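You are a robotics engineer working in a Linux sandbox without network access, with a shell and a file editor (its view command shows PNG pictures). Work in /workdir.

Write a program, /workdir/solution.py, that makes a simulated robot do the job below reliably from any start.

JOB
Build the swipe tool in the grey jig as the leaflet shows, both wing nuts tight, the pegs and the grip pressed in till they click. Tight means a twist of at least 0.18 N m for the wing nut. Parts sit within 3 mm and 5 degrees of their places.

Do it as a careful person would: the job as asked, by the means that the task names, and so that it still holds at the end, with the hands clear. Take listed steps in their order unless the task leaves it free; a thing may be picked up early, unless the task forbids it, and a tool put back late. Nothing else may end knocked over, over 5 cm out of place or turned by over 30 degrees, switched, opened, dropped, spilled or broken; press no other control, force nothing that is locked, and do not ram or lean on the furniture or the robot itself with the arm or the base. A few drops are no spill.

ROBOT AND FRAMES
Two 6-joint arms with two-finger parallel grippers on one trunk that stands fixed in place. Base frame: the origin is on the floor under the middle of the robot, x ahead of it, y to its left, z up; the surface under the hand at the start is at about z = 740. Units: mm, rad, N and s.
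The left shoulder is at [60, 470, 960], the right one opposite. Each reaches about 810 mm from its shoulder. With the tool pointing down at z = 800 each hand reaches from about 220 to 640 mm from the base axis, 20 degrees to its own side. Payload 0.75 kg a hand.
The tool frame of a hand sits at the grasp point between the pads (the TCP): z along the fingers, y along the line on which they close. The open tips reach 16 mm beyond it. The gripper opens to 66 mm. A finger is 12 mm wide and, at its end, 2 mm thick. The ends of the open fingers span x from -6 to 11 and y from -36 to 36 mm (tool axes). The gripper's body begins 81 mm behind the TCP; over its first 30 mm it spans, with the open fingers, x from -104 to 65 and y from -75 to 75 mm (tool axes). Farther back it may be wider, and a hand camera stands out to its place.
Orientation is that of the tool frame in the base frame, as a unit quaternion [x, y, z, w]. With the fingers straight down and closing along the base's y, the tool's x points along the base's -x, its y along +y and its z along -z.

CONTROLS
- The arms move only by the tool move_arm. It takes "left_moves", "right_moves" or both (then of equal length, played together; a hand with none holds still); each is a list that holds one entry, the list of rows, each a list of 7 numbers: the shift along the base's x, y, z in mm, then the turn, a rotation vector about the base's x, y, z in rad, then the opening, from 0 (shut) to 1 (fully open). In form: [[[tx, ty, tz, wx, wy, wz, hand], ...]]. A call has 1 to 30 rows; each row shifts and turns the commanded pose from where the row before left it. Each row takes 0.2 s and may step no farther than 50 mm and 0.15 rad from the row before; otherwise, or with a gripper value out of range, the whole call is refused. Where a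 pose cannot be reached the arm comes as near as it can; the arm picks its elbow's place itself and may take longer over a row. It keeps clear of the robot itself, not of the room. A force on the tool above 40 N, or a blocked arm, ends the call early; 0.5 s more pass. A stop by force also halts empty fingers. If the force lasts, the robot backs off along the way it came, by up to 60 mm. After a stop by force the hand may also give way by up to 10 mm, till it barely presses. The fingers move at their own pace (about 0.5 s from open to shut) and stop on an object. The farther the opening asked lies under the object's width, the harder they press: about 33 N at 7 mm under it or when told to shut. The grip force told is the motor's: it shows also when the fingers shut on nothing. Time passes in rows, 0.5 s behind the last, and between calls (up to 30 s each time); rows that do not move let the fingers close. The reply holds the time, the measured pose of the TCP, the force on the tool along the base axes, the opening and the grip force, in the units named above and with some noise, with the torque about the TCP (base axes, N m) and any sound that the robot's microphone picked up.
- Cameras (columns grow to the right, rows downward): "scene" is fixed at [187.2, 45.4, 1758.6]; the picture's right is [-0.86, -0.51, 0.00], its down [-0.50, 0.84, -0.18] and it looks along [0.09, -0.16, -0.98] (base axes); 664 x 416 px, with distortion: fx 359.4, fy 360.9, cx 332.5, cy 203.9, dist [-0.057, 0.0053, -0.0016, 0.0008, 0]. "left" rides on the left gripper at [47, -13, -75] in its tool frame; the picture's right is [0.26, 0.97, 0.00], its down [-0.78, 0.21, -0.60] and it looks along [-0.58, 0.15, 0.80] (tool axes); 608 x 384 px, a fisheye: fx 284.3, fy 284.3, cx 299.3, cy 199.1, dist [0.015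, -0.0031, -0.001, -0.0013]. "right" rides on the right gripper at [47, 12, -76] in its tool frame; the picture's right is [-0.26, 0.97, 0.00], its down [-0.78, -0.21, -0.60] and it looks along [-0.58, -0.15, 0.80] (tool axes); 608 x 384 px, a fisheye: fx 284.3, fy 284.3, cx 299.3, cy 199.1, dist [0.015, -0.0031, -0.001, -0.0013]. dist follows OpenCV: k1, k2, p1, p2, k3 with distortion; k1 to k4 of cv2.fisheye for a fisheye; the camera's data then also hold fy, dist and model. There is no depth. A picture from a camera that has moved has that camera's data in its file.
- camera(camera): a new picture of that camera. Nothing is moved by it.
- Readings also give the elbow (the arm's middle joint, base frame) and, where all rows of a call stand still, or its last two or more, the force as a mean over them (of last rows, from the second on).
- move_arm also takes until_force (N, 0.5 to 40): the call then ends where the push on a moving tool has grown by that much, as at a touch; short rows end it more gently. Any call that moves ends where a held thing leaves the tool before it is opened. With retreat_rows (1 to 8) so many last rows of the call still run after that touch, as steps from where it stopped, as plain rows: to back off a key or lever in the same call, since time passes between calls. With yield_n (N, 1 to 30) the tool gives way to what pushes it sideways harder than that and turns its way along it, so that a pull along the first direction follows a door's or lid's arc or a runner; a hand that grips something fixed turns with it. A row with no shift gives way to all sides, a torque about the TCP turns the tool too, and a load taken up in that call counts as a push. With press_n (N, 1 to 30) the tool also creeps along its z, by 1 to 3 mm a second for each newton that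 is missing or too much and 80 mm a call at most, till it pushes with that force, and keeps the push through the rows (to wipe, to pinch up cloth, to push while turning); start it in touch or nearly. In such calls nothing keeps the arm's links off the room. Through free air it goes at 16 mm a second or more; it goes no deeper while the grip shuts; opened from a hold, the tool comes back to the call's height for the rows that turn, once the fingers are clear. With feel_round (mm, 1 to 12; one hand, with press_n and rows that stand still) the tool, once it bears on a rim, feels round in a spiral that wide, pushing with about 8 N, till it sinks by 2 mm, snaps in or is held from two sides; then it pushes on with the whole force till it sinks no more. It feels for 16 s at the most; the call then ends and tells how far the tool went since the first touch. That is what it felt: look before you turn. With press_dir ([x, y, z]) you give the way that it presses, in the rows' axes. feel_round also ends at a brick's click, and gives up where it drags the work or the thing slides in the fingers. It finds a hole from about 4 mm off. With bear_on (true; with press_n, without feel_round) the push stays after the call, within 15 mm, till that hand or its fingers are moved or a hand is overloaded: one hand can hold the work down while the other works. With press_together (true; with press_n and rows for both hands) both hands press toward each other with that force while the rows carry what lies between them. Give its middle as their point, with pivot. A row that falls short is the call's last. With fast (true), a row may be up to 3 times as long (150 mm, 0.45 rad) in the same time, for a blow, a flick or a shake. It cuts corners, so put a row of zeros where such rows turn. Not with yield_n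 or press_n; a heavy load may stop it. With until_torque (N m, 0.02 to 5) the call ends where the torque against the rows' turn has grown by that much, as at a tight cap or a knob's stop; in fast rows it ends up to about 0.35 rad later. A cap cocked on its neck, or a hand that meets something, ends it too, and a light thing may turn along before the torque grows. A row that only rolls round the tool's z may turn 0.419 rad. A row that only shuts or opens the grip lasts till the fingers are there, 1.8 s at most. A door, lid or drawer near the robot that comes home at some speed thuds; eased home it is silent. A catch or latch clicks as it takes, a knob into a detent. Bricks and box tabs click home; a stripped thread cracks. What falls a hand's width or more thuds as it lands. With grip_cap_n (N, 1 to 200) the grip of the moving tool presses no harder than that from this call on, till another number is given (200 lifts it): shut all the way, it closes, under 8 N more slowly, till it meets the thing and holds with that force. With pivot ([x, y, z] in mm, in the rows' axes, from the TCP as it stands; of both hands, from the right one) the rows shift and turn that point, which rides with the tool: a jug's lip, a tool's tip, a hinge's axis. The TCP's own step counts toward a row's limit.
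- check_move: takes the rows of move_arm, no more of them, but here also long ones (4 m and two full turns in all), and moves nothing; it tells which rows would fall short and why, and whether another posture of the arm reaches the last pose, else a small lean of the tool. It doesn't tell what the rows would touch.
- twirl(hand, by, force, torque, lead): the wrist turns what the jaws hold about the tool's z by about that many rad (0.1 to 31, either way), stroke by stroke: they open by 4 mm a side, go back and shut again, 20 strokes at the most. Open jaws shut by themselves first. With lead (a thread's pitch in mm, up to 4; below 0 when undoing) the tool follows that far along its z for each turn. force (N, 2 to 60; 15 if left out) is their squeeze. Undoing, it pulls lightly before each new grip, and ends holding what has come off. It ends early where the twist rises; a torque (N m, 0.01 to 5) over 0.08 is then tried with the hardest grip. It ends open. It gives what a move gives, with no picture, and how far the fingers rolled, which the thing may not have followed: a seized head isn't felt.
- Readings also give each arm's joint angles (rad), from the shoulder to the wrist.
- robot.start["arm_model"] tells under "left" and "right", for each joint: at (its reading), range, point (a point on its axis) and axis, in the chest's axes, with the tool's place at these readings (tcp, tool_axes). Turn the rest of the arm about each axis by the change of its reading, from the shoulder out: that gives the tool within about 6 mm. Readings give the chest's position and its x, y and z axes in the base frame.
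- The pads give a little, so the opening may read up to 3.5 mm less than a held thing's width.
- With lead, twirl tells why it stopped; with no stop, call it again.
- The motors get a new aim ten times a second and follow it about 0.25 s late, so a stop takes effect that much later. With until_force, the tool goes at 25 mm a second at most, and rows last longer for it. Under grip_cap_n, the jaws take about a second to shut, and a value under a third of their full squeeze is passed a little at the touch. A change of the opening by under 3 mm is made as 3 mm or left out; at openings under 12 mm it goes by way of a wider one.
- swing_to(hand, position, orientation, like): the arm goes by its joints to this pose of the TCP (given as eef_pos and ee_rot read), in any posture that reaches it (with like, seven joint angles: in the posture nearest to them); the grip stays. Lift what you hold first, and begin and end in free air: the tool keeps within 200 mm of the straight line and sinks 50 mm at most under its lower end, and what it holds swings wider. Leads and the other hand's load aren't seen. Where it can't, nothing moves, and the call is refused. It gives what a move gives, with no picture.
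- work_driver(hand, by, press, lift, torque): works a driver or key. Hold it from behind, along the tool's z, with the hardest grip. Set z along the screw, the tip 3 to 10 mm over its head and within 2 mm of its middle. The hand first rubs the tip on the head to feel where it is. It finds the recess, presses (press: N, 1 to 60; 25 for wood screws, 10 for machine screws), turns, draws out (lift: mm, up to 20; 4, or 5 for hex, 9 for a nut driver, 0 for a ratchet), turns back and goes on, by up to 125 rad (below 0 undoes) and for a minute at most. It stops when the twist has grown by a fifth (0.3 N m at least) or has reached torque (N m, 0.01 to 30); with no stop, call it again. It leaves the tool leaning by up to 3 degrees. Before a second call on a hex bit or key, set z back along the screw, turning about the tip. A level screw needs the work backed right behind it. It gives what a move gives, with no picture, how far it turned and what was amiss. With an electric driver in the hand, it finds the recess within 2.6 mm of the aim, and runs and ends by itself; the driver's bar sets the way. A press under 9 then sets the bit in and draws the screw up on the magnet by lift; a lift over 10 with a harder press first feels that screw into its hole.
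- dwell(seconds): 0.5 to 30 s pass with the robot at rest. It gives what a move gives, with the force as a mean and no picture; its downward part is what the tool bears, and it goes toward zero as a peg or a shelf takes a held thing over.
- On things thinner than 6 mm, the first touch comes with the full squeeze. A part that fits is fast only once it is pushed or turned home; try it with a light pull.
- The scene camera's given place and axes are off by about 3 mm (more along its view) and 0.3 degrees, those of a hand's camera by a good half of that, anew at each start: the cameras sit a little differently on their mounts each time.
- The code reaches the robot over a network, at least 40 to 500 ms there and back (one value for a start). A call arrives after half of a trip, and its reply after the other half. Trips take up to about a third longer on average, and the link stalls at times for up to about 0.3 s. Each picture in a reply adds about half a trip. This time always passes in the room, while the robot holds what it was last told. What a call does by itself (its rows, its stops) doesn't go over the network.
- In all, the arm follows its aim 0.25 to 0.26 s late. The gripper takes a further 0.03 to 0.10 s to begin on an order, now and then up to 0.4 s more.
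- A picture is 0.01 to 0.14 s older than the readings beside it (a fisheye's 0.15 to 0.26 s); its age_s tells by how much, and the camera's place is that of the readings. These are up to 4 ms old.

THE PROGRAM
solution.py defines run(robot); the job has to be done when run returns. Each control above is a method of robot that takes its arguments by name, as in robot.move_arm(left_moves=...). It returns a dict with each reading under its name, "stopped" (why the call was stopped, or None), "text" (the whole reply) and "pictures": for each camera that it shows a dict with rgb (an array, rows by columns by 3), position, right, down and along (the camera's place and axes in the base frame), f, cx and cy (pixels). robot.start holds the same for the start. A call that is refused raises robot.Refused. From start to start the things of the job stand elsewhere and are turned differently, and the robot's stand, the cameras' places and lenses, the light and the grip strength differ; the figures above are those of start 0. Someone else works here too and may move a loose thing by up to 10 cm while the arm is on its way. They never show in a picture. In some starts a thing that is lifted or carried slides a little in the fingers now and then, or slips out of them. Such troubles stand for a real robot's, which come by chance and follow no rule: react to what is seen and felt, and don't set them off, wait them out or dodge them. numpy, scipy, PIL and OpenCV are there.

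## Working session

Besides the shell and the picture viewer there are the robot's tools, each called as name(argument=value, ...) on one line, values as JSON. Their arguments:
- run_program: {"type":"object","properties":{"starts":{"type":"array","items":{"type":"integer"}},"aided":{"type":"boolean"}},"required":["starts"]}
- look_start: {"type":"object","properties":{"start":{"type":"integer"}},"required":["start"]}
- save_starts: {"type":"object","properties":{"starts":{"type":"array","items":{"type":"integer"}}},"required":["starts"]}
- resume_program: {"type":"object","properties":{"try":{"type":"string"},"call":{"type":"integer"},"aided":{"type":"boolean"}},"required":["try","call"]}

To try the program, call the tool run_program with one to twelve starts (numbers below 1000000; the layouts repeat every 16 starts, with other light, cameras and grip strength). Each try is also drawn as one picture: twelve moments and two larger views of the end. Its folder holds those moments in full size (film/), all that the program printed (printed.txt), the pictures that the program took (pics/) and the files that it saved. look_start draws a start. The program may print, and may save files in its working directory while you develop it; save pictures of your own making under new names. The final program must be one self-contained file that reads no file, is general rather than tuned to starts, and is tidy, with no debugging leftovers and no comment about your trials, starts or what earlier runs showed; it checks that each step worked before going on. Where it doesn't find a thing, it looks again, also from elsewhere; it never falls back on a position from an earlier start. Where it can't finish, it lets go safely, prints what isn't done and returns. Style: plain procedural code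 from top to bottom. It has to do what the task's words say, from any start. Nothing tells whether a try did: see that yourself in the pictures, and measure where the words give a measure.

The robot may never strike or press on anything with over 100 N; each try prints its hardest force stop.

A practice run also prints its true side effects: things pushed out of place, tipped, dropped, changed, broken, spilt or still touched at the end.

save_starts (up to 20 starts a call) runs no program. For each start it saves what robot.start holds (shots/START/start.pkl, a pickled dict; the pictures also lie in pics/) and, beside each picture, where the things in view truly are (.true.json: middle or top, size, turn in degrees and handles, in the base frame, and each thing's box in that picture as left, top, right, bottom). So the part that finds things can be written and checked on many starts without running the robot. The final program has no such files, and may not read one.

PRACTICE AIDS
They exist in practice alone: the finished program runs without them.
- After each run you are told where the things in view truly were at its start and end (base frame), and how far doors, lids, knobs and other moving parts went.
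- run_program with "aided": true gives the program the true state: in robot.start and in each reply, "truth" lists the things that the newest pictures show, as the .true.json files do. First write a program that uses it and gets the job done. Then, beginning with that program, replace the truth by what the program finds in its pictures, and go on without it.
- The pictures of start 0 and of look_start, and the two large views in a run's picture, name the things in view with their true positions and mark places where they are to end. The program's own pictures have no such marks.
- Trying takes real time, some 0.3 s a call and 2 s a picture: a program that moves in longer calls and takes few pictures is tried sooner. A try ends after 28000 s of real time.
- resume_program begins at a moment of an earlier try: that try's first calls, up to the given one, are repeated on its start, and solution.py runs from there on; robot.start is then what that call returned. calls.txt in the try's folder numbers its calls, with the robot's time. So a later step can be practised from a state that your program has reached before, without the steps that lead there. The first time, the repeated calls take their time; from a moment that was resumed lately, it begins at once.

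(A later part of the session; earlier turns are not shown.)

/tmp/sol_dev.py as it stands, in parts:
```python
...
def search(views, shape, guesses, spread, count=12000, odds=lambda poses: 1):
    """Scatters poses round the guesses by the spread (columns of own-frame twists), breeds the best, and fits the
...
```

```bash
cd /workdir/dev; cat src/80_nut.py src/90_main.py; cat build.py; ls . src exp runs ../ ; cat dbg*.py 2>/dev/null | head -120
```

```text
# ---------------------------------------------------------------- tightening a wing nut

FORK, FORK_LEAD, FORK_POINT, FORK_LEVEL = 19.0, 44.0, FINGERTIP + Z, 9.0
SNUG, TIGHT = 0.17, 0.38


def on_stud(seat, height, yaw=0):
    return paddle_pose() @ shift(*seat.place[:2, 3], height) @ spin(Z, yaw)


def orbits(part, seat):
    """For each arm and slant: tool poses all round the hand's own axis, with the half-open fingers like a fork
    astride the nut, and how far the wrist can roll on from each."""
    found, things = [], obstacles(part)
    for arm in world.arms:
        heading = outward(arm, middle(part)) - bearing(paddle_pose()[:, 0])
        for lean, aside in [(0, 0)] + [(lean, aside) for lean in range(4, 37, 4) for aside in (-30, 0, 30)]:
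            grasps = pose(facing(heading + aside, lean), FORK_LEVEL * Z) @ spins(5) @ shift(*-FORK_POINT)
            tools = paddle_pose() @ seat.place @ grasps
            angles, fine = angles_for(arm, tools), ease(arm, tools, FORK, things) > 1.5
            onward = fine & np.roll(fine, -1) & (abs(angles - np.roll(angles, -1, 0)).max(1) < 0.3)
            found.append(Record(arm=arm, grasps=grasps, cost=2 * lean + 150 * max(0.9 - angles[:, 2].mean(), 0) ** 2,
                                spans=5 * np.array([np.r_[np.roll(onward, -k), False].argmin() for k in range(72)])))
    return found


def plan_stroke(part, options, wanted):
    """The cheapest stroke that turns the nut about as far as wanted. The lead is the angle between the closing line
    and the wings: the fingers come down between the wings, and meet them when the lead has shrunk."""
    best = Record(worth=-np.inf)
    for option in options:
        leads = (bearing(option.grasps[:, :2, 1].T) - bearing((inv(paddle_pose()) @ part.pose)[:, 1])) % 180
        progress = np.minimum(option.spans + FORK_LEAD - leads, wanted)
        worth = 80 * progress / wanted - option.cost - 0.3 * abs(leads - 85) - 25 * (option.arm is not part.seen_by)
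        worth[(abs(leads - 90) > 25) | (progress < 40)] = -np.inf
        k = worth.argmax()
        if worth[k] > best.worth:
            idle = leads[k] - FORK_LEAD
            best = Record(worth=worth[k], arm=option.arm, grasp=option.grasps[k], idle=idle, span=idle + progress[k])
    if best.worth == -np.inf:
        raise Failed("no hand can turn the wing nut any farther")
    return best


def steer(arm, target, roll=0.0):
    """Rolls the wrist, while its other joints and the shoulder draw the fork to the target; returns the miss."""
    T, aim, joints = tool(arm), nominal_angles(arm, arm.command), [1, 3, 4]
    here = apply(T, FORK_POINT)
    wanted = 0.6 * (target - here) + here - apply(T @ spin(Z, roll), FORK_POINT)
    aim[joints] += np.linalg.solve(jacobian(arm, here)[:3, joints], wanted)
    aim[5] += np.radians(roll)
    send(arm, [nominal_pose(arm, aim)] * 3)
    report_steer(arm, target, roll)  # DBG
    return apply(tool(arm), FORK_POINT) - target


def turn_nut(part, seat, stroke, snug):
    """One stroke, cut short when the nut is tight or the fork strays; returns the torque and the nut's expected turn."""
    arm, T = stroke.arm, on_stud(seat, height(part, seat)) @ stroke.grasp
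    target, turned, torque = apply(T, FORK_POINT), 0, 0
    set_fingers(arm, FORK)
    travel(arm, raised(T, 28))
    drive(arm, line(arm, tool(arm), raised(T, 16), 5), learn=False)
    for step in range(7):
        miss = steer(arm, target)
        if miss[2] < 1.2 or step > 1 and miss[2] > 6:
            break
    while turned < stroke.span and torque < TIGHT and np.linalg.norm(miss) < 5:
        step = min(8 if snug or torque > SNUG else 20, stroke.span - turned)
        miss, turned = steer(arm, target, step), turned + step
        torque = -np.array(world.reply[arm.name + "_torque"]) @ tool(arm)[:3, 2]
    report_stroke(stroke, turned, torque, miss)  # DBG
    set_fingers(arm, FORK + 8)
    send(arm, [arm.command @ spin(Z, -8)])
    back_out(arm, 28)
    part.seen_by = arm
    return torque * (np.linalg.norm(miss) < 5), max(turned - stroke.idle, 0)


def see_nut(part, seat, turned):
    """Finds how the nut stands after a turn by about so much; returns how far it has truly turned."""
    def yaw(T):
        return bearing((inv(paddle_pose()) @ T)[:, 0])

    before, level = yaw(part.pose), height(part, seat)
    unsettle_paddle()
    set_fingers(part.seen_by, 50)
    view = look(part.seen_by)
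    guesses = [on_stud(seat, level - turned / 360, before - turned + more) for more in range(-36, 73, 4)]
    found = max((judge([view], NUT, fit([view], NUT, T, doubt(T, 0.5, 0.5, 0.3, 5))) for T in guesses), key=lambda found: found.merit)
    report_nut(part, view, found, turned, before)  # DBG
    part.pose = found.pose
    if found.match < 0.14 and not (locate(part, part.seen_by) and engaged(part, seat)):
        raise Failed("the wing nut is not to be seen on its stud")
    turned += wrap(before - yaw(part.pose) - turned, 180)
    part.pose = on_stud(seat, max(level - turned / 360, seat.place[2, 3]), yaw(part.pose))
    return turned


def tighten(part, seat):
    """Turns the nut stroke by stroke, until it has twice held against the torque."""
    options, torque = orbits(part, seat), 0
    for _ in range(30):
        was_tight, snug = torque >= TIGHT, torque >= SNUG
        torque, turned = turn_nut(part, seat, plan_stroke(part, options, 70 if snug else 270), snug)
        turned = see_nut(part, seat, turned)
        if was_tight and torque >= TIGHT and abs(turned) < 25:
            part.fast = True
            return
    raise Failed("the wing nut does not get tight")
# ---------------------------------------------------------------- the job

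def clear_the_way():
    """Moves one small part from where the sheet would shut it in; tells whether none is left there."""
    for part in world.parts:
        if not part.kind.long and distance(apply(part.pose, part.kind.points), [(SHEET, paddle_pose())]).min() < 35:
            part = confirm(part)
            move = take(part, staging_places(part, part.kind.rests[0]))
            put_down(move.arm, move.place)
            return False
    return True


def fill(seat):
    """Looks how far a seat's part has got and takes it one step farther; tells whether it is home."""
    loose = [part for part in world.parts if part.kind is seat.kind and not part.seat]
    target = apply(paddle_pose(), seat.place[:3, 3])
    part = confirm(min(loose, key=lambda part: np.linalg.norm(middle(part) - target))) if loose else hunt(seat.kind)
    report_state(part, seat)  # DBG
    home = part.fast and height(part, seat) < seat.place[2, 3] + 1.8
    if not engaged(part, seat):
        part.fast = False
        move = take(part, paddle_pose() @ seat.goals)
        if move.final:
            insert(move.arm, seat)
        else:
            put_down(move.arm, move.place)
    elif seat.snaps and not home:
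        move = plan(part, part.pose[None])
        grasp(part, move)
        push(move.arm, seat)
        let_go(move.arm)
    elif seat.kind is NUT_KIND and not home:
        tighten(part, seat)
    else:
        yaw = bearing((inv(paddle_pose()) @ part.pose)[:, 0]) if seat.kind is NUT_KIND else 0
        part.seat, part.pose = seat, paddle_pose() @ seat.place @ spin(Z, yaw)
    return part.seat is seat


def persist(step, *arguments):
    """Repeats a step until it tells that it is done, tidying up after each mishap."""
    world.misses, mishaps, untidy = [], 0, False
    for _ in range(24):
        try:
            if untidy:
                recover()
            untidy = False
            checkpoint(f'c{world.robot.calls}')  # DBG
            if step(*arguments):
                return
        except Failed as trouble:
            mishaps, untidy = mishaps + 1, True
            if mishaps > 9:
                raise
            print(f"Trying again: {trouble}.")
    raise Failed("a part keeps coming to lie wrongly")


def run(robot):
    vars(world).update(robot=robot, jig_found=False, parts=[], furniture=[], views=[], misses=[])
    start_calibration()
    world.arms = [make_arm(name, index, robot.start) for index, name in enumerate(("left", "right"))]
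    try:
        for arm in world.arms:
            calibrate_arm(arm)
        pin_jig()
        take_stock()
        persist(clear_the_way)
        for seat in SEATS:
            persist(fill, seat)
        print("The swipe tool is built.")
    except (Failed, robot.Refused) as trouble:
        undone = [seat.name for seat in SEATS if not any(part.seat is seat for part in world.parts)]
        print(f"Given up: {trouble}. Not done: {', '.join(undone)}.")
    try:
        recover()
        for arm in world.arms:
            park(arm)
    except (Failed, robot.Refused) as trouble:
        print(f"The hands may not be clear: {trouble}.")
import sys,glob,os,re
def resume():
    if len(sys.argv)<4: return 'RESUME = None'
    import zlib,base64
    if sys.argv[2].endswith('.pkl'): return 'RESUME = %r, %s'%(base64.b64encode(zlib.compress(open(sys.argv[2],'rb').read())).decode(),sys.argv[3])
    folder=sorted(glob.glob('/workdir/runs/'+sys.argv[2]+'*'),key=len)[0]
    call=int(re.findall(r'== checkpoint %s call (\d+)'%sys.argv[3],open(folder+'/debug.txt').read())[-1])
    print('resume',os.path.basename(folder),'call',call)
    return 'RESUME = %r, %d'%(base64.b64encode(zlib.compress(open(folder+'/cp_%s.pkl'%sys.argv[3],'rb').read())).decode(),call)
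def source(exp=None,final=False,upto='99'):
    d=os.path.dirname(os.path.abspath(__file__))
    parts=[open(f).read().strip('\n') for f in sorted(glob.glob(d+'/src/*.py')) if os.path.basename(f)[:2]<=upto]
    if not final: parts.insert(2,open(d+'/dbg.py').read())
    if exp: parts.append(resume());parts.append(open(d+'/exp/common.py').read());parts.append(open(d+'/exp/'+exp+'.py').read())
    s='\n\n\n'.join(parts)+'\n'
    if final: s=''.join(l for l in s.splitlines(True) if '# DBG' not in l)
    return s
if __name__=='__main__':
    a=sys.argv[1] if len(sys.argv)>1 else None
    s=source(None,True) if a=='final' else source(a)
    compile(s,'solution.py','exec');open('/workdir/solution.py','w').write(s);print(len(s.splitlines()),'lines')
.:
base0.py
build.py
cam.py
caselib.py
cases.py
cp_032_431.pkl
data.py
dbg.py
edge0.py
exp
kin.py
lib.py
mkcp.py
mont.py
nut_boss_version.txt
prof.py
refnut.py
refshape.py
show.py
show2.py
simfork.py
simnut.py
simplan.py
src
sub.py
t1.py
t2.py
t3.py
tneg.py
tr.py
tsearch.py
tstock.py
views_004_start15.pkl
views_004_start3.pkl

../:
dev
pics
runs
shots
solution.py
start0

exp:
common.py
e10.py
e11.py
e12.py
e13.py
e14.py
e15.py
e16.py
e17.py
e18.py
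e19.py
e20.py
e21.py
e22.py
e23.py
e5.py
e7.py
e8.py
e9.py
full.py
probe.py
probe2.py
roll.py
snaps.py
touch.py

src:
00_head.py
10_math.py
20_arm.py
30_cam.py
35_shapes.py
36_parts.py
37_hand.py
40_calib.py
42_search.py
45_find.py
50_move.py
55_survey.py
60_grasp.py
61_seats.py
62_stock.py
64_locate.py
65_plan.py
70_carry.py
75_insert.py
80_nut.py
90_main.py
import pickle, time, json, base64, zlib
np.set_printoptions(precision=2, suppress=True, linewidth=200)
TRACE, VIEWS = [], []
say = print
vars(world).update(jig_found=False, parts=[], furniture=[], views=[], misses=[])
def debug_to_file():
    global print
    f = open('debug.txt', 'w')
    print = lambda *a: say(*a, file=f, flush=True)
def trace(arm, rows, reply):
    TRACE.append(dict(arm=arm.name, rows=rows, command=arm.command.copy(), aim=arm.aim.copy(), way=arm.way.copy(), droop=arm.droop.copy(), play=arm.play.copy(),
                      reading=arm.reading.copy(), tool=tool(arm), reply={k: v for k, v in reply.items() if k != 'pictures'}))
def keep(view):
    d = {k: v for k, v in vars(view).items() if k not in ('arm', 'rgb', 'covers', 'fields')}
    d.update(name=view.arm.name, jpg=cv2.imencode('.png', view.rgb.astype(np.uint8))[1], paddle=paddle_pose(), call=len(TRACE), tag=getattr(world, 'tag', ''))
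    view.index = len(VIEWS)
    VIEWS.append(d)
def dump():
    st = dict(state=world.state, covariance=world.covariance, arms=[{k: v for k, v in vars(a).items() if k != 'held'} for a in world.arms], things=getattr(world, 'things', None), jig=jig_pose())
    pickle.dump(dict(trace=TRACE, views=VIEWS, **st), open('log.pkl', 'wb'))
def load_view(d):
    v = Record(**d); v.rgb = cv2.imdecode(d['jpg'], 1); v.covers = []; v.fields = {}
    if hasattr(v, 'focal'): v.lens = np.r_[v.focal, v.centre, v.lens[:4][::-1]].tolist()
    return v
def canvas(view, s=2):
    return cv2.resize(view.rgb[..., ::-1].clip(0, 255).astype(np.uint8), None, fx=s, fy=s, interpolation=cv2.INTER_CUBIC)
def dots(im, uv, s=2, col=(0, 255, 0), r=10):
    for p in (uv + .5) * s - .5:
        if np.abs(p).max() < 9000: cv2.circle(im, (int(round(p[0] * 16)), int(round(p[1] * 16))), r, col, -1, cv2.LINE_AA, 4)
    return im
def overlay(view, items, s=2, im=None):
    im = canvas(view, s) if im is None else im
    for k, (shape, T) in enumerate(items):
        dots(im, edge_geometry(view, T, visible_edges(view, shape, T))[0], s, [(0, 255, 0), (255, 0, 255), (255, 255, 0), (0, 0, 255)][k % 4])
    return im
def crop(im, view, point, s, half):
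    c = ((pixels(view, np.array(point, float)) + .5) * s).astype(int)
    return cv2.getRectSubPix(im, (2 * half, 2 * half), (float(c[0]) - .5, float(c[1]) - .5))
def tile(ims, cols):
    ims = list(ims)
    while len(ims) % cols: ims.append(ims[0] * 0)
    return np.vstack([np.hstack(ims[k:k + cols]) for k in range(0, len(ims), cols)])
SHAPES = lambda: {'swipe sheet': SHEET, 'rubber strip': RUBBER, 'clamp bar': BAR, 'wing nut': NUT, 'guide peg': PEG, 'teal grip': GRIP}
def truth_map(things, J):
    c = ([t['centre'] for t in things if t['name'] == 'swipe paddle'] + [J[:3, 3] - (67.5, 0, 0)])[0]
    return J @ shift(-(round((c[0] + 67.5 - 445.5) / 50) * 50 + 445.5), -(round((c[1] - 25) / 50) * 50 + 25), -761)
def truth_pose(t, M):
    T, n, tilt = M @ pose(turn(Z, t['yaw']), t['centre']), t['name'], t.get('tilt', 0)
    if n == 'swipe sheet': return T @ spin(Z, 90) @ shift(-16, 0, -1)
    if n == 'rubber strip': return T @ spin(Z, 90) @ shift(0, 0, -1.5)
    if n == 'clamp bar': return T @ spin(Z, 90) @ shift(0, 0, -3)
    if n == 'wing nut': return T @ spin(X, tilt) @ spin(Z, 90) @ shift(0, 0, -9)
    if n == 'guide peg': return T @ spin(Y, tilt) @ shift(0, 0, -8)
    if n == 'teal grip': return T @ spin(Z, 90) @ shift(0, 0, -3)
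    return T
TRUE_NAME = {'sheet': 'swipe sheet', 'rubber strip': 'rubber strip', 'clamp bar': 'clamp bar', 'wing nut': 'wing nut', 'peg': 'guide peg', 'grip': 'teal grip'}
DEG = np.array([1, 1, 1, 57.3, 57.3, 57.3])
def vec(v, n=1): return '[' + ' '.join(f'{x:.{n}f}' for x in v) + ']'
def true_of(part, T=None):
    things = [t for t in getattr(world.robot, 'truth', []) if t['name'] == TRUE_NAME[part.kind.name]]
    if not things: return ''
    if getattr(world, 'things', None) is None: world.things = list(world.robot.seen.values())
    m = apply(where(part) if T is None else T, (0, 0, 8) if part.kind is PEG_KIND else part.kind.middle); M = truth_map(world.things, jig_pose())
    t = min(things, key=lambda t: np.linalg.norm(apply(M, t['centre']) - m))
    return f"true{vec(apply(M, t['centre']) - m, 0)} tilt {t.get('tilt')}"
def stamp(): return f"#{world.robot.calls} v{len(VIEWS) - 1}"
def mark(part, view, T): VIEWS[view.index].setdefault('fits', []).append((TRUE_NAME[part.kind.name], T))
def spot(part): return vec(apply(inv(paddle_pose()), middle(part)), 0)
def report_locate(part, best, views):
    for v in views: mark(part, v, best.pose)
    print(stamp(), 'locate', part.kind.name, part.seen_by.name[0], spot(part), 'n', len(views), f'belief {best.belief:.2f} ({best.match:.2f} {best.merit:.1f} {best.share:.2f}) moved', vec(apply(best.pose, part.kind.middle) - middle(part), 0), f'tilt {angle(plain(part.kind, best.pose)[:3, 2], Z):.0f}', true_of(part, best.pose))
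def report_state(part, seat):
    world.tag = seat.name
    print(stamp(), '==', seat.name, spot(part), 'engaged' if engaged(part, seat) else 'loose', f'h {height(part, seat):.1f}' if engaged(part, seat) else '', 'fast' * bool(part.fast))
def report_plan(part, m):
    lean = lambda T: round(angle((T @ m.grasp)[:3, 2], -Z))
    print(stamp(), 'plan', m.arm.name[0], f'cost {m.cost:.1f}', 'loose' * m.loose, f'lean {lean(part.pose)}>{lean(m.place)}', 'at', vec(apply(m.grasp, PAD), 0), 'final' if m.final else 'stage ' + vec(apply(inv(paddle_pose()) @ m.place, part.kind.middle), 0))
def report_hover(part, view, f):
    mark(part, view, f.pose)
    print(stamp(), f'  hover share {f.share:.2f} match {f.match:.2f}', vec(gap(f.pose, part.pose) * DEG), true_of(part, f.pose))
def report_hand(part, view, f, slid):
    took = slid.merit > 1.2 * f.merit + 0.25; mark(part, view, f.pose); mark(part, view, slid.pose)
    own = lambda T: vec(gap(inv(view.tool) @ T, part.grasped) * DEG)
    print(stamp(), f'  hand {f.share:.2f} {f.match:.2f} {f.merit:.1f}', own(f.pose), f'SLID {slid.merit:.1f} {own(slid.pose)}' if took else f'({slid.merit:.1f})', 'cal' * bool(view.calibrated), true_of(part, (slid if took else f).pose))
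def report_over(arm, seat, nudge, error):
    part = arm.held; r = inv(paddle_pose()) @ where(part)
    print(stamp(), f'  over {nudge} err {error:.1f}', vec(r[:3, 3] - (*seat.place[:2, 3], 0)), f'tilt {angle(r[:3, 2], Z):.1f} yaw {wrap(bearing(r[:, 0]), 180):.1f} F', vec(world.reply[arm.name + '_wrist_force'], 0), true_of(part))
def report_push(arm, seat, force, heard):
    r = inv(paddle_pose()) @ where(arm.held)
    print(f'     push {force}', vec(r[:3, 3] - seat.place[:3, 3]), vec(world.reply[arm.name + '_wrist_force'], 0), 'snap' * heard.count('snap'))
def true_paddle():
    for t in getattr(world.robot, 'truth', []):
        if t['name'] == 'swipe paddle': return f"P{t['centre']} {t['yaw']} {t.get('tilt')}"
    return ''
STEER = []
def report_steer(arm, target, roll):
    tq = -np.array(world.reply[arm.name + "_torque"]) @ tool(arm)[:3, 2]
    miss = (apply(tool(arm), FORK_POINT) - target) @ turn(Z, outward(arm, target))
    STEER.append(f'{roll:.0f}:{vec(miss)}{100 * tq:.0f}')
    if tq > 0.17 and 'truth' in world.robot.start and LOOK_LOADED:
        world.robot.camera(camera=arm.name)
        print('       ', f'{tq:.2f}', vec(world.reply[arm.name + '_wrist_force'], 0), vec(miss), arm.width, true_paddle(), [t['yaw'] for t in getattr(world.robot, 'truth', []) if t['name'] == 'wing nut'])
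LOOK_LOADED = True
def report_stroke(s, turned, torque, miss):
    worst = np.abs([[float(x) for x in t[t.index('[') + 1:t.index(']')].split()] for t in STEER if not t.startswith('0:')] or [miss]).max(0)
    print(stamp(), f'  stroke {s.arm.name[0]} lean {angle(s.grasp[:3, 2], -Z):.0f} q2 {s.arm.reading[2]:.2f} idle {s.idle:.0f} span {turned:.0f}/{s.span:.0f} down {sum(t.startswith("0:") for t in STEER)} worst', vec(worst), 'tq', ' '.join(t.split(']')[1] for t in STEER if not t.startswith('0:')))
    print('         ~', ' '.join(STEER)); STEER.clear()
def report_nut(part, view, f, turned, before):
    mark(part, view, f.pose); r = inv(paddle_pose()) @ f.pose
    print(f'      nut match {f.match:.2f} z {r[2, 3]:.1f} turned {turned:.0f}{wrap(before - bearing(r[:, 0]) - turned, 180):+.0f}', 'cal' * bool(view.calibrated), true_of(part, f.pose))ls: cannot access 'runs': No such file or directory
```

```bash
cd /workdir/dev; cat exp/common.py exp/full.py exp/snaps.py; cat caselib.py tneg.py show.py; ls -d ../runs/* | tail -20; df -h /workdir | tail -1
```

```text
class Counted:
    def __init__(self, robot, calls=0): self.r, self.calls, self.Refused, self.start = robot, calls, robot.Refused, robot.start; self.seen = {(t['name'], tuple(t.get('centre', ()))): t for t in robot.start.get('truth', [])}
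    def __getattr__(self, name):
        def call(**k):
            self.calls += 1
            reply = getattr(self.r, name)(**k)
            for t in reply.get('truth', []): self.seen[t['name'], tuple(t.get('centre', ()))] = t
            if 'truth' in reply: self.truth = reply['truth']
            return reply
        return call
def checkpoint(name):
    robot = world.robot; d = {k: v for k, v in vars(world).items() if k not in ('robot', 'reply', 'views', 'layers')}
    class P(pickle.Pickler):
        def persistent_id(self, o):
            if o is Record: return 'Record'
            if any(o is s for s in SEATS): return 'SEATS[%d]' % SEATS.index(o)
            if isinstance(o, Record) and (hasattr(o, 'solids') or hasattr(o, 'twins')):
                for k, v in globals().items():
                    if v is o and k.isupper(): return k
    with open(f'cp_{name}.pkl', 'wb') as f: P(f).dump(d)
    print(f'== checkpoint {name} call {robot.calls} t={world.reply["time_s"]} cpu={time.process_time():.0f}')
def restore(blob):
    import io
    class U(pickle.Unpickler):
        def persistent_load(self, k): return eval(k)
    vars(world).update(U(io.BytesIO(blob)).load())
def begin(robot):
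    world.robot, world.jig_found, world.parts, world.furniture = Counted(robot), False, [], []; world.views = []
    debug_to_file()
    if RESUME:
        restore(zlib.decompress(base64.b64decode(RESUME[0]))); world.robot.calls = RESUME[1]; world.reply = robot.start
        return world.arms
    start_calibration()
    world.arms = [make_arm(n, i, robot.start) for i, n in enumerate(('left', 'right'))]
    return world.arms
def guarded(f):
    import traceback
    def run(robot):
        try: f(robot)
        except Exception: say(traceback.format_exc())
        finally: dump()
    return run
KINDS={'swipe sheet': SHEET_KIND, 'rubber strip': RUBBER_KIND, 'clamp bar': BAR_KIND, 'wing nut': NUT_KIND, 'guide peg': PEG_KIND, 'teal grip': GRIP_KIND}
@guarded
def run(robot):
    begin(robot)
    try:
        if not RESUME:
            world.tag = 'cal'
            for arm in world.arms: calibrate_arm(arm)
            pin_jig(); world.tag = 'survey'; take_stock(); checkpoint('stock')
        if not any(p.seat for p in world.parts): persist(clear_the_way)
        for k, seat in enumerate(SEATS):
            if not any(p.seat is seat for p in world.parts):
                persist(fill, seat); checkpoint(f's{k}')
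        say('built', world.reply['time_s'], 'calls', world.robot.calls, 'views', len(VIEWS), 'cpu', round(time.process_time()))
    except (Failed, robot.Refused) as trouble:
        say('GIVEN UP', world.tag, trouble)
    recover()
    for arm in world.arms: park(arm)
@guarded
def run(robot):
    begin(robot)
    try:
        if not RESUME:
            world.tag = 'cal'
            for arm in world.arms: calibrate_arm(arm)
            pin_jig(); world.tag = 'survey'; take_stock(); checkpoint('stock')
        for k, seat in enumerate(SEATS):
            if seat.snaps and not any(p.seat is seat for p in world.parts):
                persist(fill, seat); checkpoint(f's{k}')
        say('built', world.reply['time_s'], 'calls', world.robot.calls, 'views', len(VIEWS), 'cpu', round(time.process_time()))
    except (Failed, robot.Refused) as trouble:
        say('GIVEN UP', world.tag, trouble)
    recover()
    for arm in world.arms: park(arm)
exec(open('/workdir/dev/lib.py').read())
exec(open('/workdir/dev/exp/common.py').read())
CASES=pickle.load(open('/tmp/cases.pkl','rb'))
def load_case(c):
    """Sets the world; returns views, kind, and the true poses of that kind (nearest to the logged fit first)."""
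    world.state=c['state']; world.arms=[Record(**a,held=None) for a in c['arms']]; world.jig_found=True; world.parts=[]; world.furniture=[]
    globals()['TABLE']=jig_pose()[2,3]+JIG_FOOT; kind=KINDS[c['name']]; M=c['M']; true=[]
    globals()['TABLE_TOP']=make_shape([box((-2000,2000),(-2000,2000),(TABLE-500,TABLE))])
    for t in c['things']:
        T=M@pose(turn(Z,t['yaw']+90),(*t['centre'][:2],740))
        if t['name']=='leaflet': world.furniture.append(Record(shape=LEAFLET,pose=T@shift(-96,0,0)@spin(Y,36)))
        elif t['name']=='parts block': world.furniture.append(Record(shape=BLOCK,pose=T))
        elif t['name']=='strip rest': world.furniture.append(Record(shape=REST,pose=T))
        else:
            part=Record(kind=KINDS[t['name']],shape=KINDS[t['name']].shape,pose=truth_pose(t,M),holder=None,seat=None)
            if part.kind is kind and np.linalg.norm(apply(part.pose,kind.middle)-apply(c['fit'],kind.middle))<14: true.append(part.pose)
            else: world.parts.append(part)
    for x in world.furniture: x.holder=None
    V=[load_view(d) for d in c['views']]
    for v in V: v.covers=covers(v)
    return V,kind,(true+[None])[0]
exec(open('/workdir/dev/caselib.py').read())
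rng=np.random.default_rng(1); name=sys.argv[1]; part=int(sys.argv[2]); res=[]
cs=[c for c in CASES if c['name']==name]
if name=='wing nut': cs=[c for c in cs if c['run'][:3] in ('025','026','034')]+[c for c in cs if c['run'][:3] not in ('025','026','034')][::4]
for c in cs[part::2]:
    V,kind,T=load_case(c); t0=time.time()
    s=f"{c['run'][1:3]}_{c['run'][-2:]} v{c['k']}"
    g=shift(*rng.normal(size=3)*(3,3,1.5))@c['fit']@shift(*kind.middle)@spin(X,180*rng.integers(2))@shift(*-kind.middle)
    f=pinpoint(kind,g,V); ctr=(0,0,8) if name=='guide peg' else kind.middle
    s+=f" {f.belief:.2f} ({f.match:.2f} {f.share:.2f}) "+('FALSE' if T is None else f"off {np.linalg.norm(apply(f.pose,ctr)-apply(T,ctr)):.1f} {min(angle(f.pose[:3,2],T[:3,2]),angle(f.pose[:3,2],c['fit'][:3,2])):.0f}")+' neg'
    if T is not None: world.parts.append(Record(kind=kind,shape=kind.shape,pose=f.pose,holder=None))
    for v in V: v.covers=covers(v)
    for k in range(2):
        a=rng.uniform(0,360); p=apply(c['fit'],kind.middle)+turn(Z,a)@X*rng.uniform(35,50); p[2]=TABLE+7
        while distance(p,obstacles())<5: p[2]+=1
        n=pinpoint(kind,shift(*p)@kind.lies[0],V); d=np.linalg.norm(apply(n.pose,kind.middle)-apply(f.pose,kind.middle))
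        near=min([np.linalg.norm(apply(n.pose,kind.middle)-middle(q)) for q in world.parts if q.kind is kind]+[99])
        s+=f" {n.belief:.2f}"+('*' if near<20 else ''); res.append((c['run'],c['k'],n.pose,n.match,near))
    print(s,flush=True)
pickle.dump(res,open(f'/tmp/neg{part}.pkl','wb'))
import sys,glob
exec(open('/workdir/dev/lib.py').read())
L=pickle.load(open(sorted(glob.glob('/workdir/runs/'+sys.argv[1]+'*'),key=len)[0]+'/log.pkl','rb'))
V=L['views']
if len(sys.argv)==2:
    print(' '.join(f"{k}:{v['name'][0]}/{v['tag']}" for k,v in enumerate(V)));sys.exit()
ks=eval('np.r_['+sys.argv[2]+']'); s=float(sys.argv[3]) if len(sys.argv)>3 else 1; half=int(sys.argv[4]) if len(sys.argv)>4 else 0
world.parts=[];ims=[]
for k in ks:
    v=load_view(V[k]); v.covers=finger_covers(v); fits=V[k].get('fits',[])
    im=overlay(v,[(SHAPES()[n],T) for n,T in fits],s)
    if half:
        p=apply(v.paddle,eval(sys.argv[5])) if len(sys.argv)>5 else apply(fits[0][1],(0,0,6)) if fits else apply(v.paddle,(0,0,15))
        im=crop(im,v,p,s,half)
    cv2.putText(im,f"{k} {v.name[0]} {v.tag}",(4,16),0,.55,(0,255,255),1,cv2.LINE_AA); ims.append(im)
cv2.imwrite('/tmp/m.png',tile(ims,max(1,min(len(ims),1850//ims[0].shape[1]))))
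../runs/027_start3
../runs/028_start3
../runs/029_start32
../runs/029_start33
../runs/029_start34
../runs/029_start35
../runs/029_start36
../runs/029_start37
../runs/029_start40
../runs/029_start41
../runs/029_start42
../runs/029_start44
../runs/030_start41
../runs/031_start41
../runs/032_start41
../runs/033_start41
../runs/034_start48
../runs/034_start49
../runs/034_start50
../runs/034_start58
/dev/vda        252G  4.4G   77G   6% /
```

```bash
cd /workdir/runs; for r in 034_start58 034_start50; do echo "=== $r"; grep -v '^         ~\|checkpoint\|push ' $r/debug.txt | cut -c1-190 | head -90; done
```

```text
=== 034_start58
#91 v42 locate sheet l [-97 282 1] n 3 match 0.36 merit 8.1 moved [1 -0 -1] tilt 1 true[-1 -0 0] tilt 0
#97 v45 locate rubber strip l [-82 223 0] n 3 match 0.33 merit 7.1 moved [0 -0 -0] tilt 0 true[-1 0 -0] tilt 0
#103 v48 locate clamp bar l [-70 172 2] n 3 match 0.30 merit 7.6 moved [1 -0 -1] tilt 0 true[-1 1 1] tilt 0
#110 v51 locate grip r [-213 -176 -10] n 3 match 0.31 merit 6.2 moved [-0 0 -0] tilt 2 true[0 0 0] tilt 0
#116 v54 locate wing nut r [-57 -300 -13] n 3 match 0.22 merit 4.2 moved [0 -0 -1] tilt 91 true[0 -0 -0] tilt 90
#122 v57 locate wing nut r [-120 -144 -12] n 3 match 0.24 merit 4.5 moved [-1 -1 0] tilt 79 true[-0 0 0] tilt 79
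#128 v60 locate peg r [-22 -122 -15] n 3 match 0.25 merit 4.1 moved [-0 0 1] tilt 91 true[-0 -0 -0] tilt 90
#134 v63 locate peg r [54 -90 -19] n 3 match 0.11 merit 1.8 moved [3 2 4] tilt 90 true[3 2 1] tilt 90
#141 v66 locate peg l [-117 157 4] n 3 match 0.14 merit 1.6 moved [0 -2 -1] tilt 91 true[93 -278 -17] tilt 90
#148 v69 locate peg r [-22 -122 -14] n 3 match 0.25 merit 4.1 moved [0 -0 -0] tilt 91 true[-0 -0 -0] tilt 90
#148 v69 == first peg [-22 -122 -14] loose  
#148 v69 plan r cost 11.1 loose lean 10>10 at [-2 -0 8] stage [-70 -62 -2]
#153 v70   hover share 0.68 match 0.22 [0.1 -0.2 -0.1 -0.1 -0.4 -0.9] true[-0 0 -0] tilt 90
   at grasp [-1.03 -1.44 -3.7  -0.33  0.44 -0.1 ]
   width 30.8 of 32.7
   put [ 1.01  1.32  0.84  0.21  0.03 -0.14]
#171 v73 locate peg r [-69 -61 -1] n 3 match 0.33 merit 5.1 moved [1 -0 -1] tilt 91 true[-1 -0 0] tilt 90
#171 v73 == first peg [-68 -61 -2] loose  
#171 v73 plan r cost 2.9  lean 31>60 at [0 0 14] final
#176 v74   hover share 0.76 match 0.36 [-0.2 0.1 -0.5 -0.2 -0.1 0.0] true[-0 -0 1] tilt 90
   at grasp [ 0.14 -1.61  0.7   0.3   0.32 -0.01]
   width 12.2 of 14
#182 v75   hand 0.93 0.39 2.9 [-0.0 -0.1 -0.1 -0.1 -0.0 0.1] (3.0) cal true[0 -0 1] tilt 90
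#184 v76   hand 0.96 0.26 1.9 [-0.0 -0.1 0.1 -0.0 -0.0 0.1] (2.1) cal true[-2 0 -0] tilt 1
#187 v77   hand 0.93 0.26 1.9 [0.3 -0.0 -0.5 -0.0 1.1 0.1] (2.0) cal true[-1 1 0] tilt 0
#191 v77   over (0, 0) err 0.3 [0.1 -0.3 10.4] tilt 0.2 yaw 9.9 F [-7 -8 5] true[-1 0 0] tilt 1
#206 v78   hand 0.87 0.17 0.9 [-0.1 -0.2 -0.1 0.1 0.1 -0.1] (1.0) cal true[-2 -0 -0] tilt 1
#206 v78   over down err 0.0 [1.4 0.1 -0.1] tilt 1.5 yaw 10.1 F [-4 -7 6] true[-2 -0 -0] tilt 1
#206 v78   over release err 0.0 [1.4 0.1 -0.1] tilt 1.5 yaw 10.1 F [-4 -7 6] true[-2 -0 -0] tilt 1
#215 v81 locate peg r [1 -82 8] n 3 match 0.26 merit 2.9 moved [-1 0 0] tilt 1 true[-1 -0 -0] tilt 1
#215 v81 == first peg [-0 -82 8] engaged h -0.1 fast
#222 v84 locate peg l [-117 156 3] n 3 match 0.15 merit 1.7 moved [-0 0 0] tilt 85 true[115 -239 5] tilt 1
#222 v84 == second peg [-118 156 3] loose  
#222 v84 plan l cost 13.6 loose lean 0>5 at [-1 -4 6] stage [-70 62 -2]
#226 v85   hover share 0.75 match 0.19 [0.1 -0.1 0.0 0.0 -0.0 0.1] true[115 -239 5] tilt 1
   at grasp [-0.01 -0.89 -0.19  0.13 -0.13  0.17]
   width 0.0 of 32.3
Trying again: the fingers have not got the peg properly.
#241 v88 locate peg l [-118 156 3] n 3 match 0.16 merit 0.9 moved [1 -1 -6] tilt 100 true[115 -237 11] tilt 1
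#241 v88 == second peg [-117 154 -3] loose  
#241 v88 plan l cost 15.7 loose lean 0>10 at [-2 -8 5] stage [-70 62 -2]
#245 v89   hover share 0.40 match 0.04 [-0.1 -0.1 -0.0 0.0 -0.0 -0.0] true[115 -237 11] tilt 1
   at grasp [-2.03  0.04 -3.29  0.01  0.12  0.07]
   width 9.4 of 32.6
Trying again: stopped in row 16 (left hand): the force on the tool passed its limit at 40 N (the readings are from after the stop).
   put [ 4.18 -0.64  8.44 -0.28 -0.67  0.49]
#267 v92 locate peg l [-96 61 9] n 3 match 0.11 merit 1.7 moved [-5 1 -5] tilt 85 true[99 -146 4] tilt 1
#295 v104 locate peg r [-22 -76 -2] n 3 match 0.09 merit 1.3 moved [0 1 1] tilt 87 true[21 -8 9] tilt 1
#301 v107 locate peg r [42 -56 -5] n 3 match 0.12 merit 1.8 moved [2 2 -3] tilt 61 true[16 -32 -6] tilt 90
#301 v107 == second peg [44 -54 -8] loose  
#301 v107 plan r cost 17.3 loose lean 30>30 at [-8 -2 9] stage [-100 -62 1]
#305 v108   hover share 0.09 match 0.00 [0.6 0.1 -0.0 -0.0 0.1 0.1] true[15 -32 -6] tilt 90
Trying again: the peg is not where it was.
#317 v111 locate peg r [44 -54 -8] n 3 match 0.11 merit 1.6 moved [-0 7 0] tilt 60 true[16 -39 -6] tilt 90
#343 v123 locate peg r [55 -88 -14] n 3 match 0.12 merit 2.1 moved [-0 0 -0] tilt 85 true[5 2 1] tilt 90
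#343 v123 == second peg [55 -88 -15] loose  
#343 v123 plan r cost 13.5 loose lean 30>25 at [-3 -0 7] stage [-70 -62 -2]
#347 v124   hover share 0.36 match 0.07 [0.6 -0.2 0.1 0.0 -0.1 1.0] true[4 3 1] tilt 90
   at grasp [ 0.31 -0.78  0.24 -0.02 -0.01 -0.17]
   width 12.2 of 13.9
   put [ 0.45 -0.12  0.71 -0.12 -0.06  0.16]
#366 v127 locate peg r [-69 -62 -1] n 3 match 0.34 merit 5.2 moved [5 6 -1] tilt 90 true[-1 0 0] tilt 90
#366 v127 == second peg [-65 -56 -2] loose  
#366 v127 plan r cost 7.1  lean 5>5 at [0 0 14] stage [-70 -62 -2]
#372 v128   hover share 0.82 match 0.32 [-0.2 0.1 -0.4 0.5 -0.1 0.1] true[-1 0 1] tilt 90
   at grasp [ 0.27 -0.83  1.48  0.25 -0.06 -0.1 ]
   width 12.6 of 14
#377 v129   hand 0.86 0.31 2.6 [-0.2 -0.2 0.3 0.0 -0.1 -0.1] (2.7) cal true[0 1 2] tilt 91
   put [ 2.55 -0.69  2.96  0.25 -0.36 -0.12]
#392 v132 locate peg r [-67 -62 1] n 3 match 0.36 merit 5.6 moved [-1 -1 -3] tilt 90 true[0 -0 -0] tilt 90
#392 v132 == second peg [-68 -63 -2] loose  
#400 v135 locate peg l [-68 -63 -2] n 3 match 0.32 merit 4.6 moved [0 0 -0] tilt 90 true[-0 -0 0] tilt 90
#400 v135 plan l cost 3.4  lean 35>55 at [0 0 14] final
#406 v136   hover share 0.30 match 0.08 [0.0 0.5 0.0 0.0 -0.1 -0.4] true[-0 5 0] tilt 90
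   at grasp [-1.82 -0.05  0.57  0.01  0.13  0.15]
   width 12.2 of 14
#412 v137   hand 0.89 0.34 2.6 [0.7 0.1 0.7 0.0 -0.4 -0.1] (2.7) cal true[-1 -0 1] tilt 90
#415 v138   hand 0.65 0.19 1.4 [0.4 0.2 0.8 -0.0 -1.5 0.0] (1.3) cal true[-1 1 -0] tilt 1
Trying again: the left arm falls short.
   put [-0.73  1.58  1.58  0.23 -0.26 -0.01]
#433 v141 locate peg l [-101 64 8] n 3 match 0.12 merit 2.0 moved [-4 -8 -12] tilt 80 true[-0 -1 2] tilt 90
#433 v141 == second peg [-105 56 -4] loose  
#433 v141 plan l cost 7.2  lean 0>10 at [0 0 14] stage [-70 62 -2]
#437 v142   hover share 0.59 match 0.21 [0.2 -0.3 0.2 -0.2 -0.1 1.6] true[-1 -1 1] tilt 90
   at grasp [ 0.55 -0.24  5.77  0.02 -0.29 -0.02]
   width 12.6 of 14
#445 v143   hand 0.41 0.17 1.5 [0.1 0.1 -0.5 -0.1 1.3 0.4] SLID 2.4 [-0.2 0.3 -1.9 0.6 10.4 0.1] cal true[-1 -0 1] tilt 90
   put [ 1.31 -1.7   9.43 -0.07 -0.52  0.09]
#457 v146 locate peg l [-69 61 7] n 3 match 0.32 merit 5.0 moved [0 -8 -9] tilt 90 true[-0 1 0] tilt 90
#457 v146 == second peg [-68 52 -2] loose  
=== 034_start50
#91 v42 locate sheet l [-116 281 0] n 3 match 0.35 merit 7.6 moved [-0 -0 -0] tilt 1 true[0 0 -0] tilt 0
#97 v45 locate rubber strip l [-121 221 1] n 3 match 0.31 merit 6.6 moved [0 -0 -0] tilt 0 true[0 0 -1] tilt 0
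#103 v48 locate clamp bar l [-124 168 2] n 3 match 0.31 merit 7.7 moved [0 -0 -0] tilt 0 true[-0 0 0] tilt 0
#110 v51 locate grip r [24 -149 -11] n 3 match 0.27 merit 5.3 moved [-0 -1 1] tilt 38 true[-1 1 -1] tilt 34
#116 v54 locate wing nut r [-199 -206 -14] n 3 match 0.22 merit 4.2 moved [1 0 -0] tilt 91 true[-0 0 0] tilt 90
#122 v57 locate wing nut r [-168 -292 -15] n 3 match 0.22 merit 4.2 moved [-1 0 1] tilt 89 true[-1 1 0] tilt 90
#128 v60 locate peg r [176 -110 -9] n 3 match 0.18 merit 2.6 moved [-0 -2 1] tilt 38 true[-83 -104 -6] tilt 90
#134 v63 locate peg r [93 -217 -13] n 3 match 0.23 merit 3.2 moved [0 1 -1] tilt 91 true[-1 0 1] tilt 90
#140 v66 locate peg r [94 -216 -15] n 3 match 0.23 merit 3.2 moved [-0 -0 0] tilt 90 true[-1 0 0] tilt 90
#140 v66 == first peg [93 -216 -14] loose  
#140 v66 plan r cost 12.5 loose lean 20>19 at [-3 -5 8] stage [-70 -62 -2]
#145 v67   hover share 0.72 match 0.18 [-0.3 0.0 -0.1 -0.2 0.0 0.2] true[-1 0 1] tilt 90
   at grasp [-2.09 -1.25 -3.28 -0.22  0.73  0.25]
   width 30.3 of 31.7
   put [-0.8  -0.99  1.4   0.07  0.16 -0.01]
#165 v70 locate peg r [-71 -63 -1] n 3 match 0.33 merit 5.1 moved [5 5 -1] tilt 90 true[-0 0 0] tilt 90
#165 v70 == first peg [-66 -58 -2] loose  
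#165 v70 plan r cost 3.1  lean 30>60 at [0 0 14] final
#170 v71   hover share 0.93 match 0.37 [0.2 0.2 -0.4 0.2 0.2 0.7] true[-1 0 0] tilt 90
   at grasp [-0.85 -1.23  0.57 -0.69 -0.24  0.3 ]
   width 12.4 of 14
#175 v72   hand 0.87 0.40 2.8 [-0.2 0.0 0.2 0.1 -1.1 -0.2] (2.8) cal true[-0 -0 0] tilt 90
#177 v73   hand 0.98 0.39 2.7 [-0.1 0.1 0.3 0.1 -0.8 -0.1] (2.6) cal true[-1 -0 0] tilt 1
#181 v74   hand 0.91 0.36 2.5 [-0.1 0.1 0.2 -0.0 -0.5 0.0] (2.4) cal true[-1 -0 -0] tilt 1
#185 v74   over (0, 0) err 0.3 [0.3 0.1 10.2] tilt 0.1 yaw 70.0 F [-8 -3 5] true[-1 -0 -0] tilt 1
     felt [0.3 1.8 0.4 0.1 0.2]
#199 v75   hand 1.00 0.22 0.9 [-0.1 0.1 0.1 0.0 -0.0 -0.0] (1.0) cal true[0 -1 -0] tilt 0
#199 v75   over down err 0.0 [0.5 0.6 -0.1] tilt 0.3 yaw 69.6 F [-12 -5 9] true[0 -1 -0] tilt 0
#199 v75   over release err 0.0 [0.5 0.6 -0.1] tilt 0.3 yaw 69.6 F [-12 -5 9] true[0 -1 -0] tilt 0
#209 v78 locate peg r [0 -81 8] n 3 match 0.31 merit 3.6 moved [-0 -0 -0] tilt 1 true[0 -0 -0] tilt 0
#209 v78 == first peg [0 -82 8] engaged h -0.2 fast
#215 v81 locate peg r [175 -112 -8] n 3 match 0.15 merit 2.0 moved [1 1 1] tilt 33 true[-176 29 15] tilt 0
#215 v81 == second peg [177 -111 -7] loose  
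#215 v81 plan r cost 19.7 loose lean 50>18 at [-23 -8 6] stage [-100 -62 -2]
#219 v82   hover share 0.28 match 0.02 [0.1 -1.2 -0.0 0.3 0.0 -0.4] true[-177 30 15] tilt 0
Trying again: the peg is not where it was.
#230 v85 locate peg r [177 -111 -7] n 3 match 0.18 merit 2.6 moved [-1 -1 -0] tilt 37 true[-175 29 15] tilt 0
#230 v85 == second peg [175 -112 -7] loose  
#230 v85 plan r cost 22.4 loose lean 50>9 at [-30 -5 4] stage [-120 -170 -14]
#234 v86   hover share 0.43 match 0.11 [-0.4 -0.6 -0.2 0.1 -0.1 -0.1] true[-175 30 16] tilt 0
   at grasp [-0.38 -1.01 -1.56 -0.12  0.11 -0.13]
   width 0.0 of 16.6
Trying again: the fingers have not got the peg properly.
#248 v89 locate peg r [175 -112 -8] n 3 match 0.17 merit 2.4 moved [0 0 1] tilt 33 true[-175 30 15] tilt 0
#248 v89 == second peg [175 -112 -7] loose  
#248 v89 plan r cost 24.0 loose lean 50>25 at [-22 -11 7] stage [-100 -62 -2]
#252 v90   hover share 0.49 match 0.20 [-0.9 0.7 -0.5 -0.3 -0.5 0.5] true[-174 29 16] tilt 0
   at grasp [-0.75  0.28 -0.62  0.15  0.18 -0.13]
   width 0.0 of 20.8
Trying again: the fingers have not got the peg properly.
#269 v93 locate peg r [174 -111 -8] n 3 match 0.16 merit 2.4 moved [-0 -1 1] tilt 35 true[-174 30 15] tilt 0
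#269 v93 == second peg [174 -112 -7] loose  
#269 v93 plan r cost 26.3 loose lean 50>10 at [-24 -4 4] stage [-120 -170 -14]
#274 v94   hover share 0.42 match 0.13 [-0.0 -0.5 -0.0 0.6 -0.1 -1.0] true[-174 31 15] tilt 0
   at grasp [ 0.45 -0.94 -1.8  -0.02  0.06  0.06]
   width 0.0 of 16.5
Trying again: the fingers have not got the peg properly.
#291 v97 locate peg r [174 -113 -7] n 3 match 0.17 merit 2.4 moved [1 1 -0] tilt 33 true[-175 30 15] tilt 0
#291 v97 == second peg [175 -112 -7] loose  
#291 v97 plan r cost 29.1 loose lean 50>25 at [-22 -11 7] stage [-100 -62 -2]
#295 v98   hover share 0.53 match 0.21 [-0.5 0.8 -0.2 -0.2 -0.5 0.4] true[-174 29 15] tilt 0
   at grasp [-1.41 -0.1  -0.81  0.15 -0.05  0.09]
   width 0.0 of 20.8
Trying again: the fingers have not got the peg properly.
#309 v101 locate peg r [174 -111 -7] n 3 match 0.19 merit 2.6 moved [1 -1 0] tilt 34 true[-175 29 15] tilt 0
#309 v101 == second peg [175 -112 -7] loose  
#309 v101 plan r cost 30.8 loose lean 50>10 at [-30 -5 5] stage [-120 -170 -14]
#313 v102   hover share 0.47 match 0.14 [-0.3 -0.7 -0.1 0.1 -0.2 -0.1] true[-174 30 15] tilt 0
   at grasp [ 1.11 -0.72 -2.32  0.06 -0.16 -0.21]
   width 0.0 of 16.3
Trying again: the fingers have not got the peg properly.
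#328 v105 locate peg r [175 -113 -7] n 3 match 0.18 merit 2.7 moved [-1 1 1] tilt 35 true[-174 29 14] tilt 0
#328 v105 == second peg [174 -112 -6] loose  
#328 v105 plan r cost 30.3 loose lean 50>32 at [-24 -17 9] stage [-100 62 -2]
#333 v106   hover share 0.49 match 0.18 [-0.3 0.7 0.1 -0.6 -0.9 0.8] true[-173 29 14] tilt 0
   at grasp [-0.16 -0.42 -2.71  0.14 -0.12 -0.18]
   width 0.0 of 22.6
Trying again: the fingers have not got the peg properly.
#348 v109 locate peg r [174 -111 -6] n 3 match 0.18 merit 2.6 moved [1 -1 -1] tilt 35 true[-175 29 15] tilt 0
#348 v109 == second peg [175 -112 -7] loose  
#348 v109 plan r cost 34.7 loose lean 50>16 at [-21 -6 11] stage [-100 -62 -2]
#352 v110   hover share 0.51 match 0.19 [-0.3 -1.0 -0.2 0.3 -0.3 -0.5] true[-174 30 15] tilt 0
   at grasp [ 0.81  0.19 -0.63 -0.07 -0.33 -0.22]
   width 0.0 of 19.1
Trying again: the fingers have not got the peg properly.
#366 v113 locate peg r [174 -113 -7] n 3 match 0.19 merit 2.8 moved [1 1 -0] tilt 35 true[-175 29 15] tilt 0
#366 v113 == second peg [175 -112 -7] loose  
#366 v113 plan r cost 36.9 loose lean 50>9 at [-30 -5 5] stage [-120 -170 -14]
#370 v114   hover share 0.46 match 0.14 [-0.0 -0.8 0.0 0.1 -0.1 -0.2] true[-175 30 15] tilt 0
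   at grasp [ 0.42 -0.41  0.74  0.13 -0.22 -0.02]
```

```bash
cd /workdir/runs; python3 - <<'E'
import glob,re,collections
d=collections.defaultdict(list)
for f in sorted(glob.glob('0[23]*/debug.txt')):
    kind=''
    for l in open(f):
        m=re.search(r'locate (\w+ ?\w*?) [lr] ',l)
        if m: kind=m.group(1)
        m=re.search(r'hover share ([\d.]+) match ([-\d.]+) .*true\[(.*?)\]',l)
        if m:
            t=max(abs(float(x)) for x in m.group(3).split())
            d[kind,t<=2].append(f'{m.group(1)[1:]}/{m.group(2)[1:]}')
for k in sorted(d): print(k,' '.join(sorted(d[k])[:24]))
E
grep -h -B1 -A1 SLID 03*/debug.txt 029*/debug.txt | grep -v '^--' | cut -c1-170 | grep SLID
```

```text
('clamp bar', True) .66/.30 .83/.39 .85/.38
('grip', True) .98/.33 .98/.35 .98/.35
('peg', False) .09/.00 .28/.02 .30/.08 .36/.07 .40/.04 .42/.13 .43/.11 .46/.14 .47/.14 .49/.18 .49/.20 .51/.19 .52/.17 .53/.21 .75/.19
('peg', True) .00/.33 .49/.08 .59/.21 .68/.22 .70/.21 .72/.18 .76/.36 .77/.26 .78/.35 .82/.32 .91/.31 .92/.37 .93/.37 .95/.38
('rubber strip', True) .89/.38 .89/.40 .93/.40
('sheet', True) .91/.33 .93/.30 .95/.31
('wing nut', False) .25/.00 .39/.13
('wing nut', True) .37/.16 .47/.19 .47/.23 .48/.17 .48/.23 .50/.23 .51/.19 .52/.18 .53/.20 .53/.23 .54/.26 .55/.17 .56/.19 .56/.19 .57/.26 .59/.14 .59/.22 .60/.29 .62/.24 .65/.24 .65/.28 .66/.22 .66/.28 .69/.20
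#1436 v92   hand 0.11 -0.03 -0.2 [-0.1 -0.1 -0.2 0.0 0.2 -0.0] SLID 2.4 [5.1 -0.6 -0.6 -1.1 13.5 -0.2] cal true[-3 -4 2] tilt 8
#176 v75   hand 0.64 0.24 1.8 [1.4 0.1 -0.0 -0.1 1.6 0.1] SLID 2.4 [1.3 0.0 1.6 1.4 -1.1 1.4] cal true[-2 -0 0] tilt 0
#445 v143   hand 0.41 0.17 1.5 [0.1 0.1 -0.5 -0.1 1.3 0.4] SLID 2.4 [-0.2 0.3 -1.9 0.6 10.4 0.1] cal true[-1 -0 1] tilt 90
#469 v149   hand 0.45 -0.00 -0.0 [0.4 0.0 0.2 -0.0 0.4 0.0] SLID 2.2 [-0.4 0.8 7.6 -0.3 0.6 0.4]  true[-6 -2 1] tilt 1
#586 v168   hand 0.61 0.16 0.9 [0.6 0.0 0.2 0.0 -0.5 0.0] SLID 1.4 [2.2 0.2 -3.7 0.4 0.3 -1.6] cal true[-1 0 -1] tilt 0
#614 v176   hand 0.27 0.07 0.7 [-0.0 0.2 -0.0 -0.0 -0.1 -0.0] SLID 3.4 [-5.1 0.2 8.6 0.3 -2.4 -0.0]  true[-0 -1 1] tilt 2
#156 v70   hand 0.57 0.19 2.4 [-0.8 -0.1 1.0 0.3 0.3 0.4] SLID 4.4 [-2.3 0.2 2.3 1.2 -0.2 0.3] cal true[-1 0 -0] tilt 1
#245 v91   hand 0.64 0.19 2.5 [-0.2 0.3 0.5 -0.5 2.5 0.1] SLID 4.4 [-2.2 0.3 3.1 -0.8 0.3 -0.7]  true[-1 0 0] tilt 3
#247 v92   hand 0.63 0.20 2.8 [-0.7 0.2 1.0 -0.5 -0.7 -0.0] SLID 4.0 [-1.6 -0.1 4.0 0.6 -0.0 0.9] cal true[-0 1 1] tilt 1
#323 v110   hand 0.28 0.00 0.0 [0.4 -0.1 0.2 -0.1 -0.2 0.2] SLID 2.5 [1.7 0.7 -0.3 -1.1 0.5 2.4] cal true[-0 0 -1] tilt 117
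#391 v124   hand 0.49 0.06 0.7 [-0.8 0.2 -0.4 0.1 -0.7 0.1] SLID 1.5 [0.3 0.0 -3.7 2.5 -4.7 0.2] cal true[-0 -1 -4] tilt 9
#408 v127   hand 0.49 0.13 1.3 [-0.3 0.3 0.1 0.4 0.2 -0.0] SLID 2.0 [-1.0 0.5 1.5 1.9 0.5 1.0] cal true[-1 0 2] tilt 19
#783 v227   hand 0.58 0.14 1.6 [0.5 0.0 0.2 0.3 2.6 -0.0] SLID 2.7 [1.8 -0.2 -0.2 1.7 9.5 2.3]  true[-1 0 1] tilt 16
#1046 v264   hand 0.58 0.10 1.1 [0.6 0.0 0.1 0.5 -0.5 -0.5] SLID 2.6 [-0.7 -0.7 3.5 0.9 -6.1 -2.7]  true[-0 -1 1] tilt 10
#1048 v265   hand 0.34 0.04 0.4 [0.2 0.1 0.1 0.3 -0.5 -0.4] SLID 1.9 [-4.8 -0.0 1.9 0.3 -16.5 -1.2]  true[-2 1 0] tilt 27
#1051 v266   hand 0.36 0.11 1.2 [0.1 0.1 -0.1 -0.1 0.6 0.1] SLID 2.2 [-1.1 0.6 1.4 -2.6 -10.8 0.5]  true[-2 -1 1] tilt 10
#1124 v278   hand 0.52 0.05 0.5 [0.3 -0.2 0.2 -0.1 1.7 0.0] SLID 2.4 [1.5 0.3 3.4 -0.9 11.3 0.7] cal true[-0 -0 2] tilt 16
#1126 v279   hand 0.38 0.07 0.7 [0.7 -0.1 0.1 0.2 -1.4 -0.1] SLID 2.3 [2.9 0.1 1.9 -2.0 15.2 -0.0] cal true[0 -1 4] tilt 16
```

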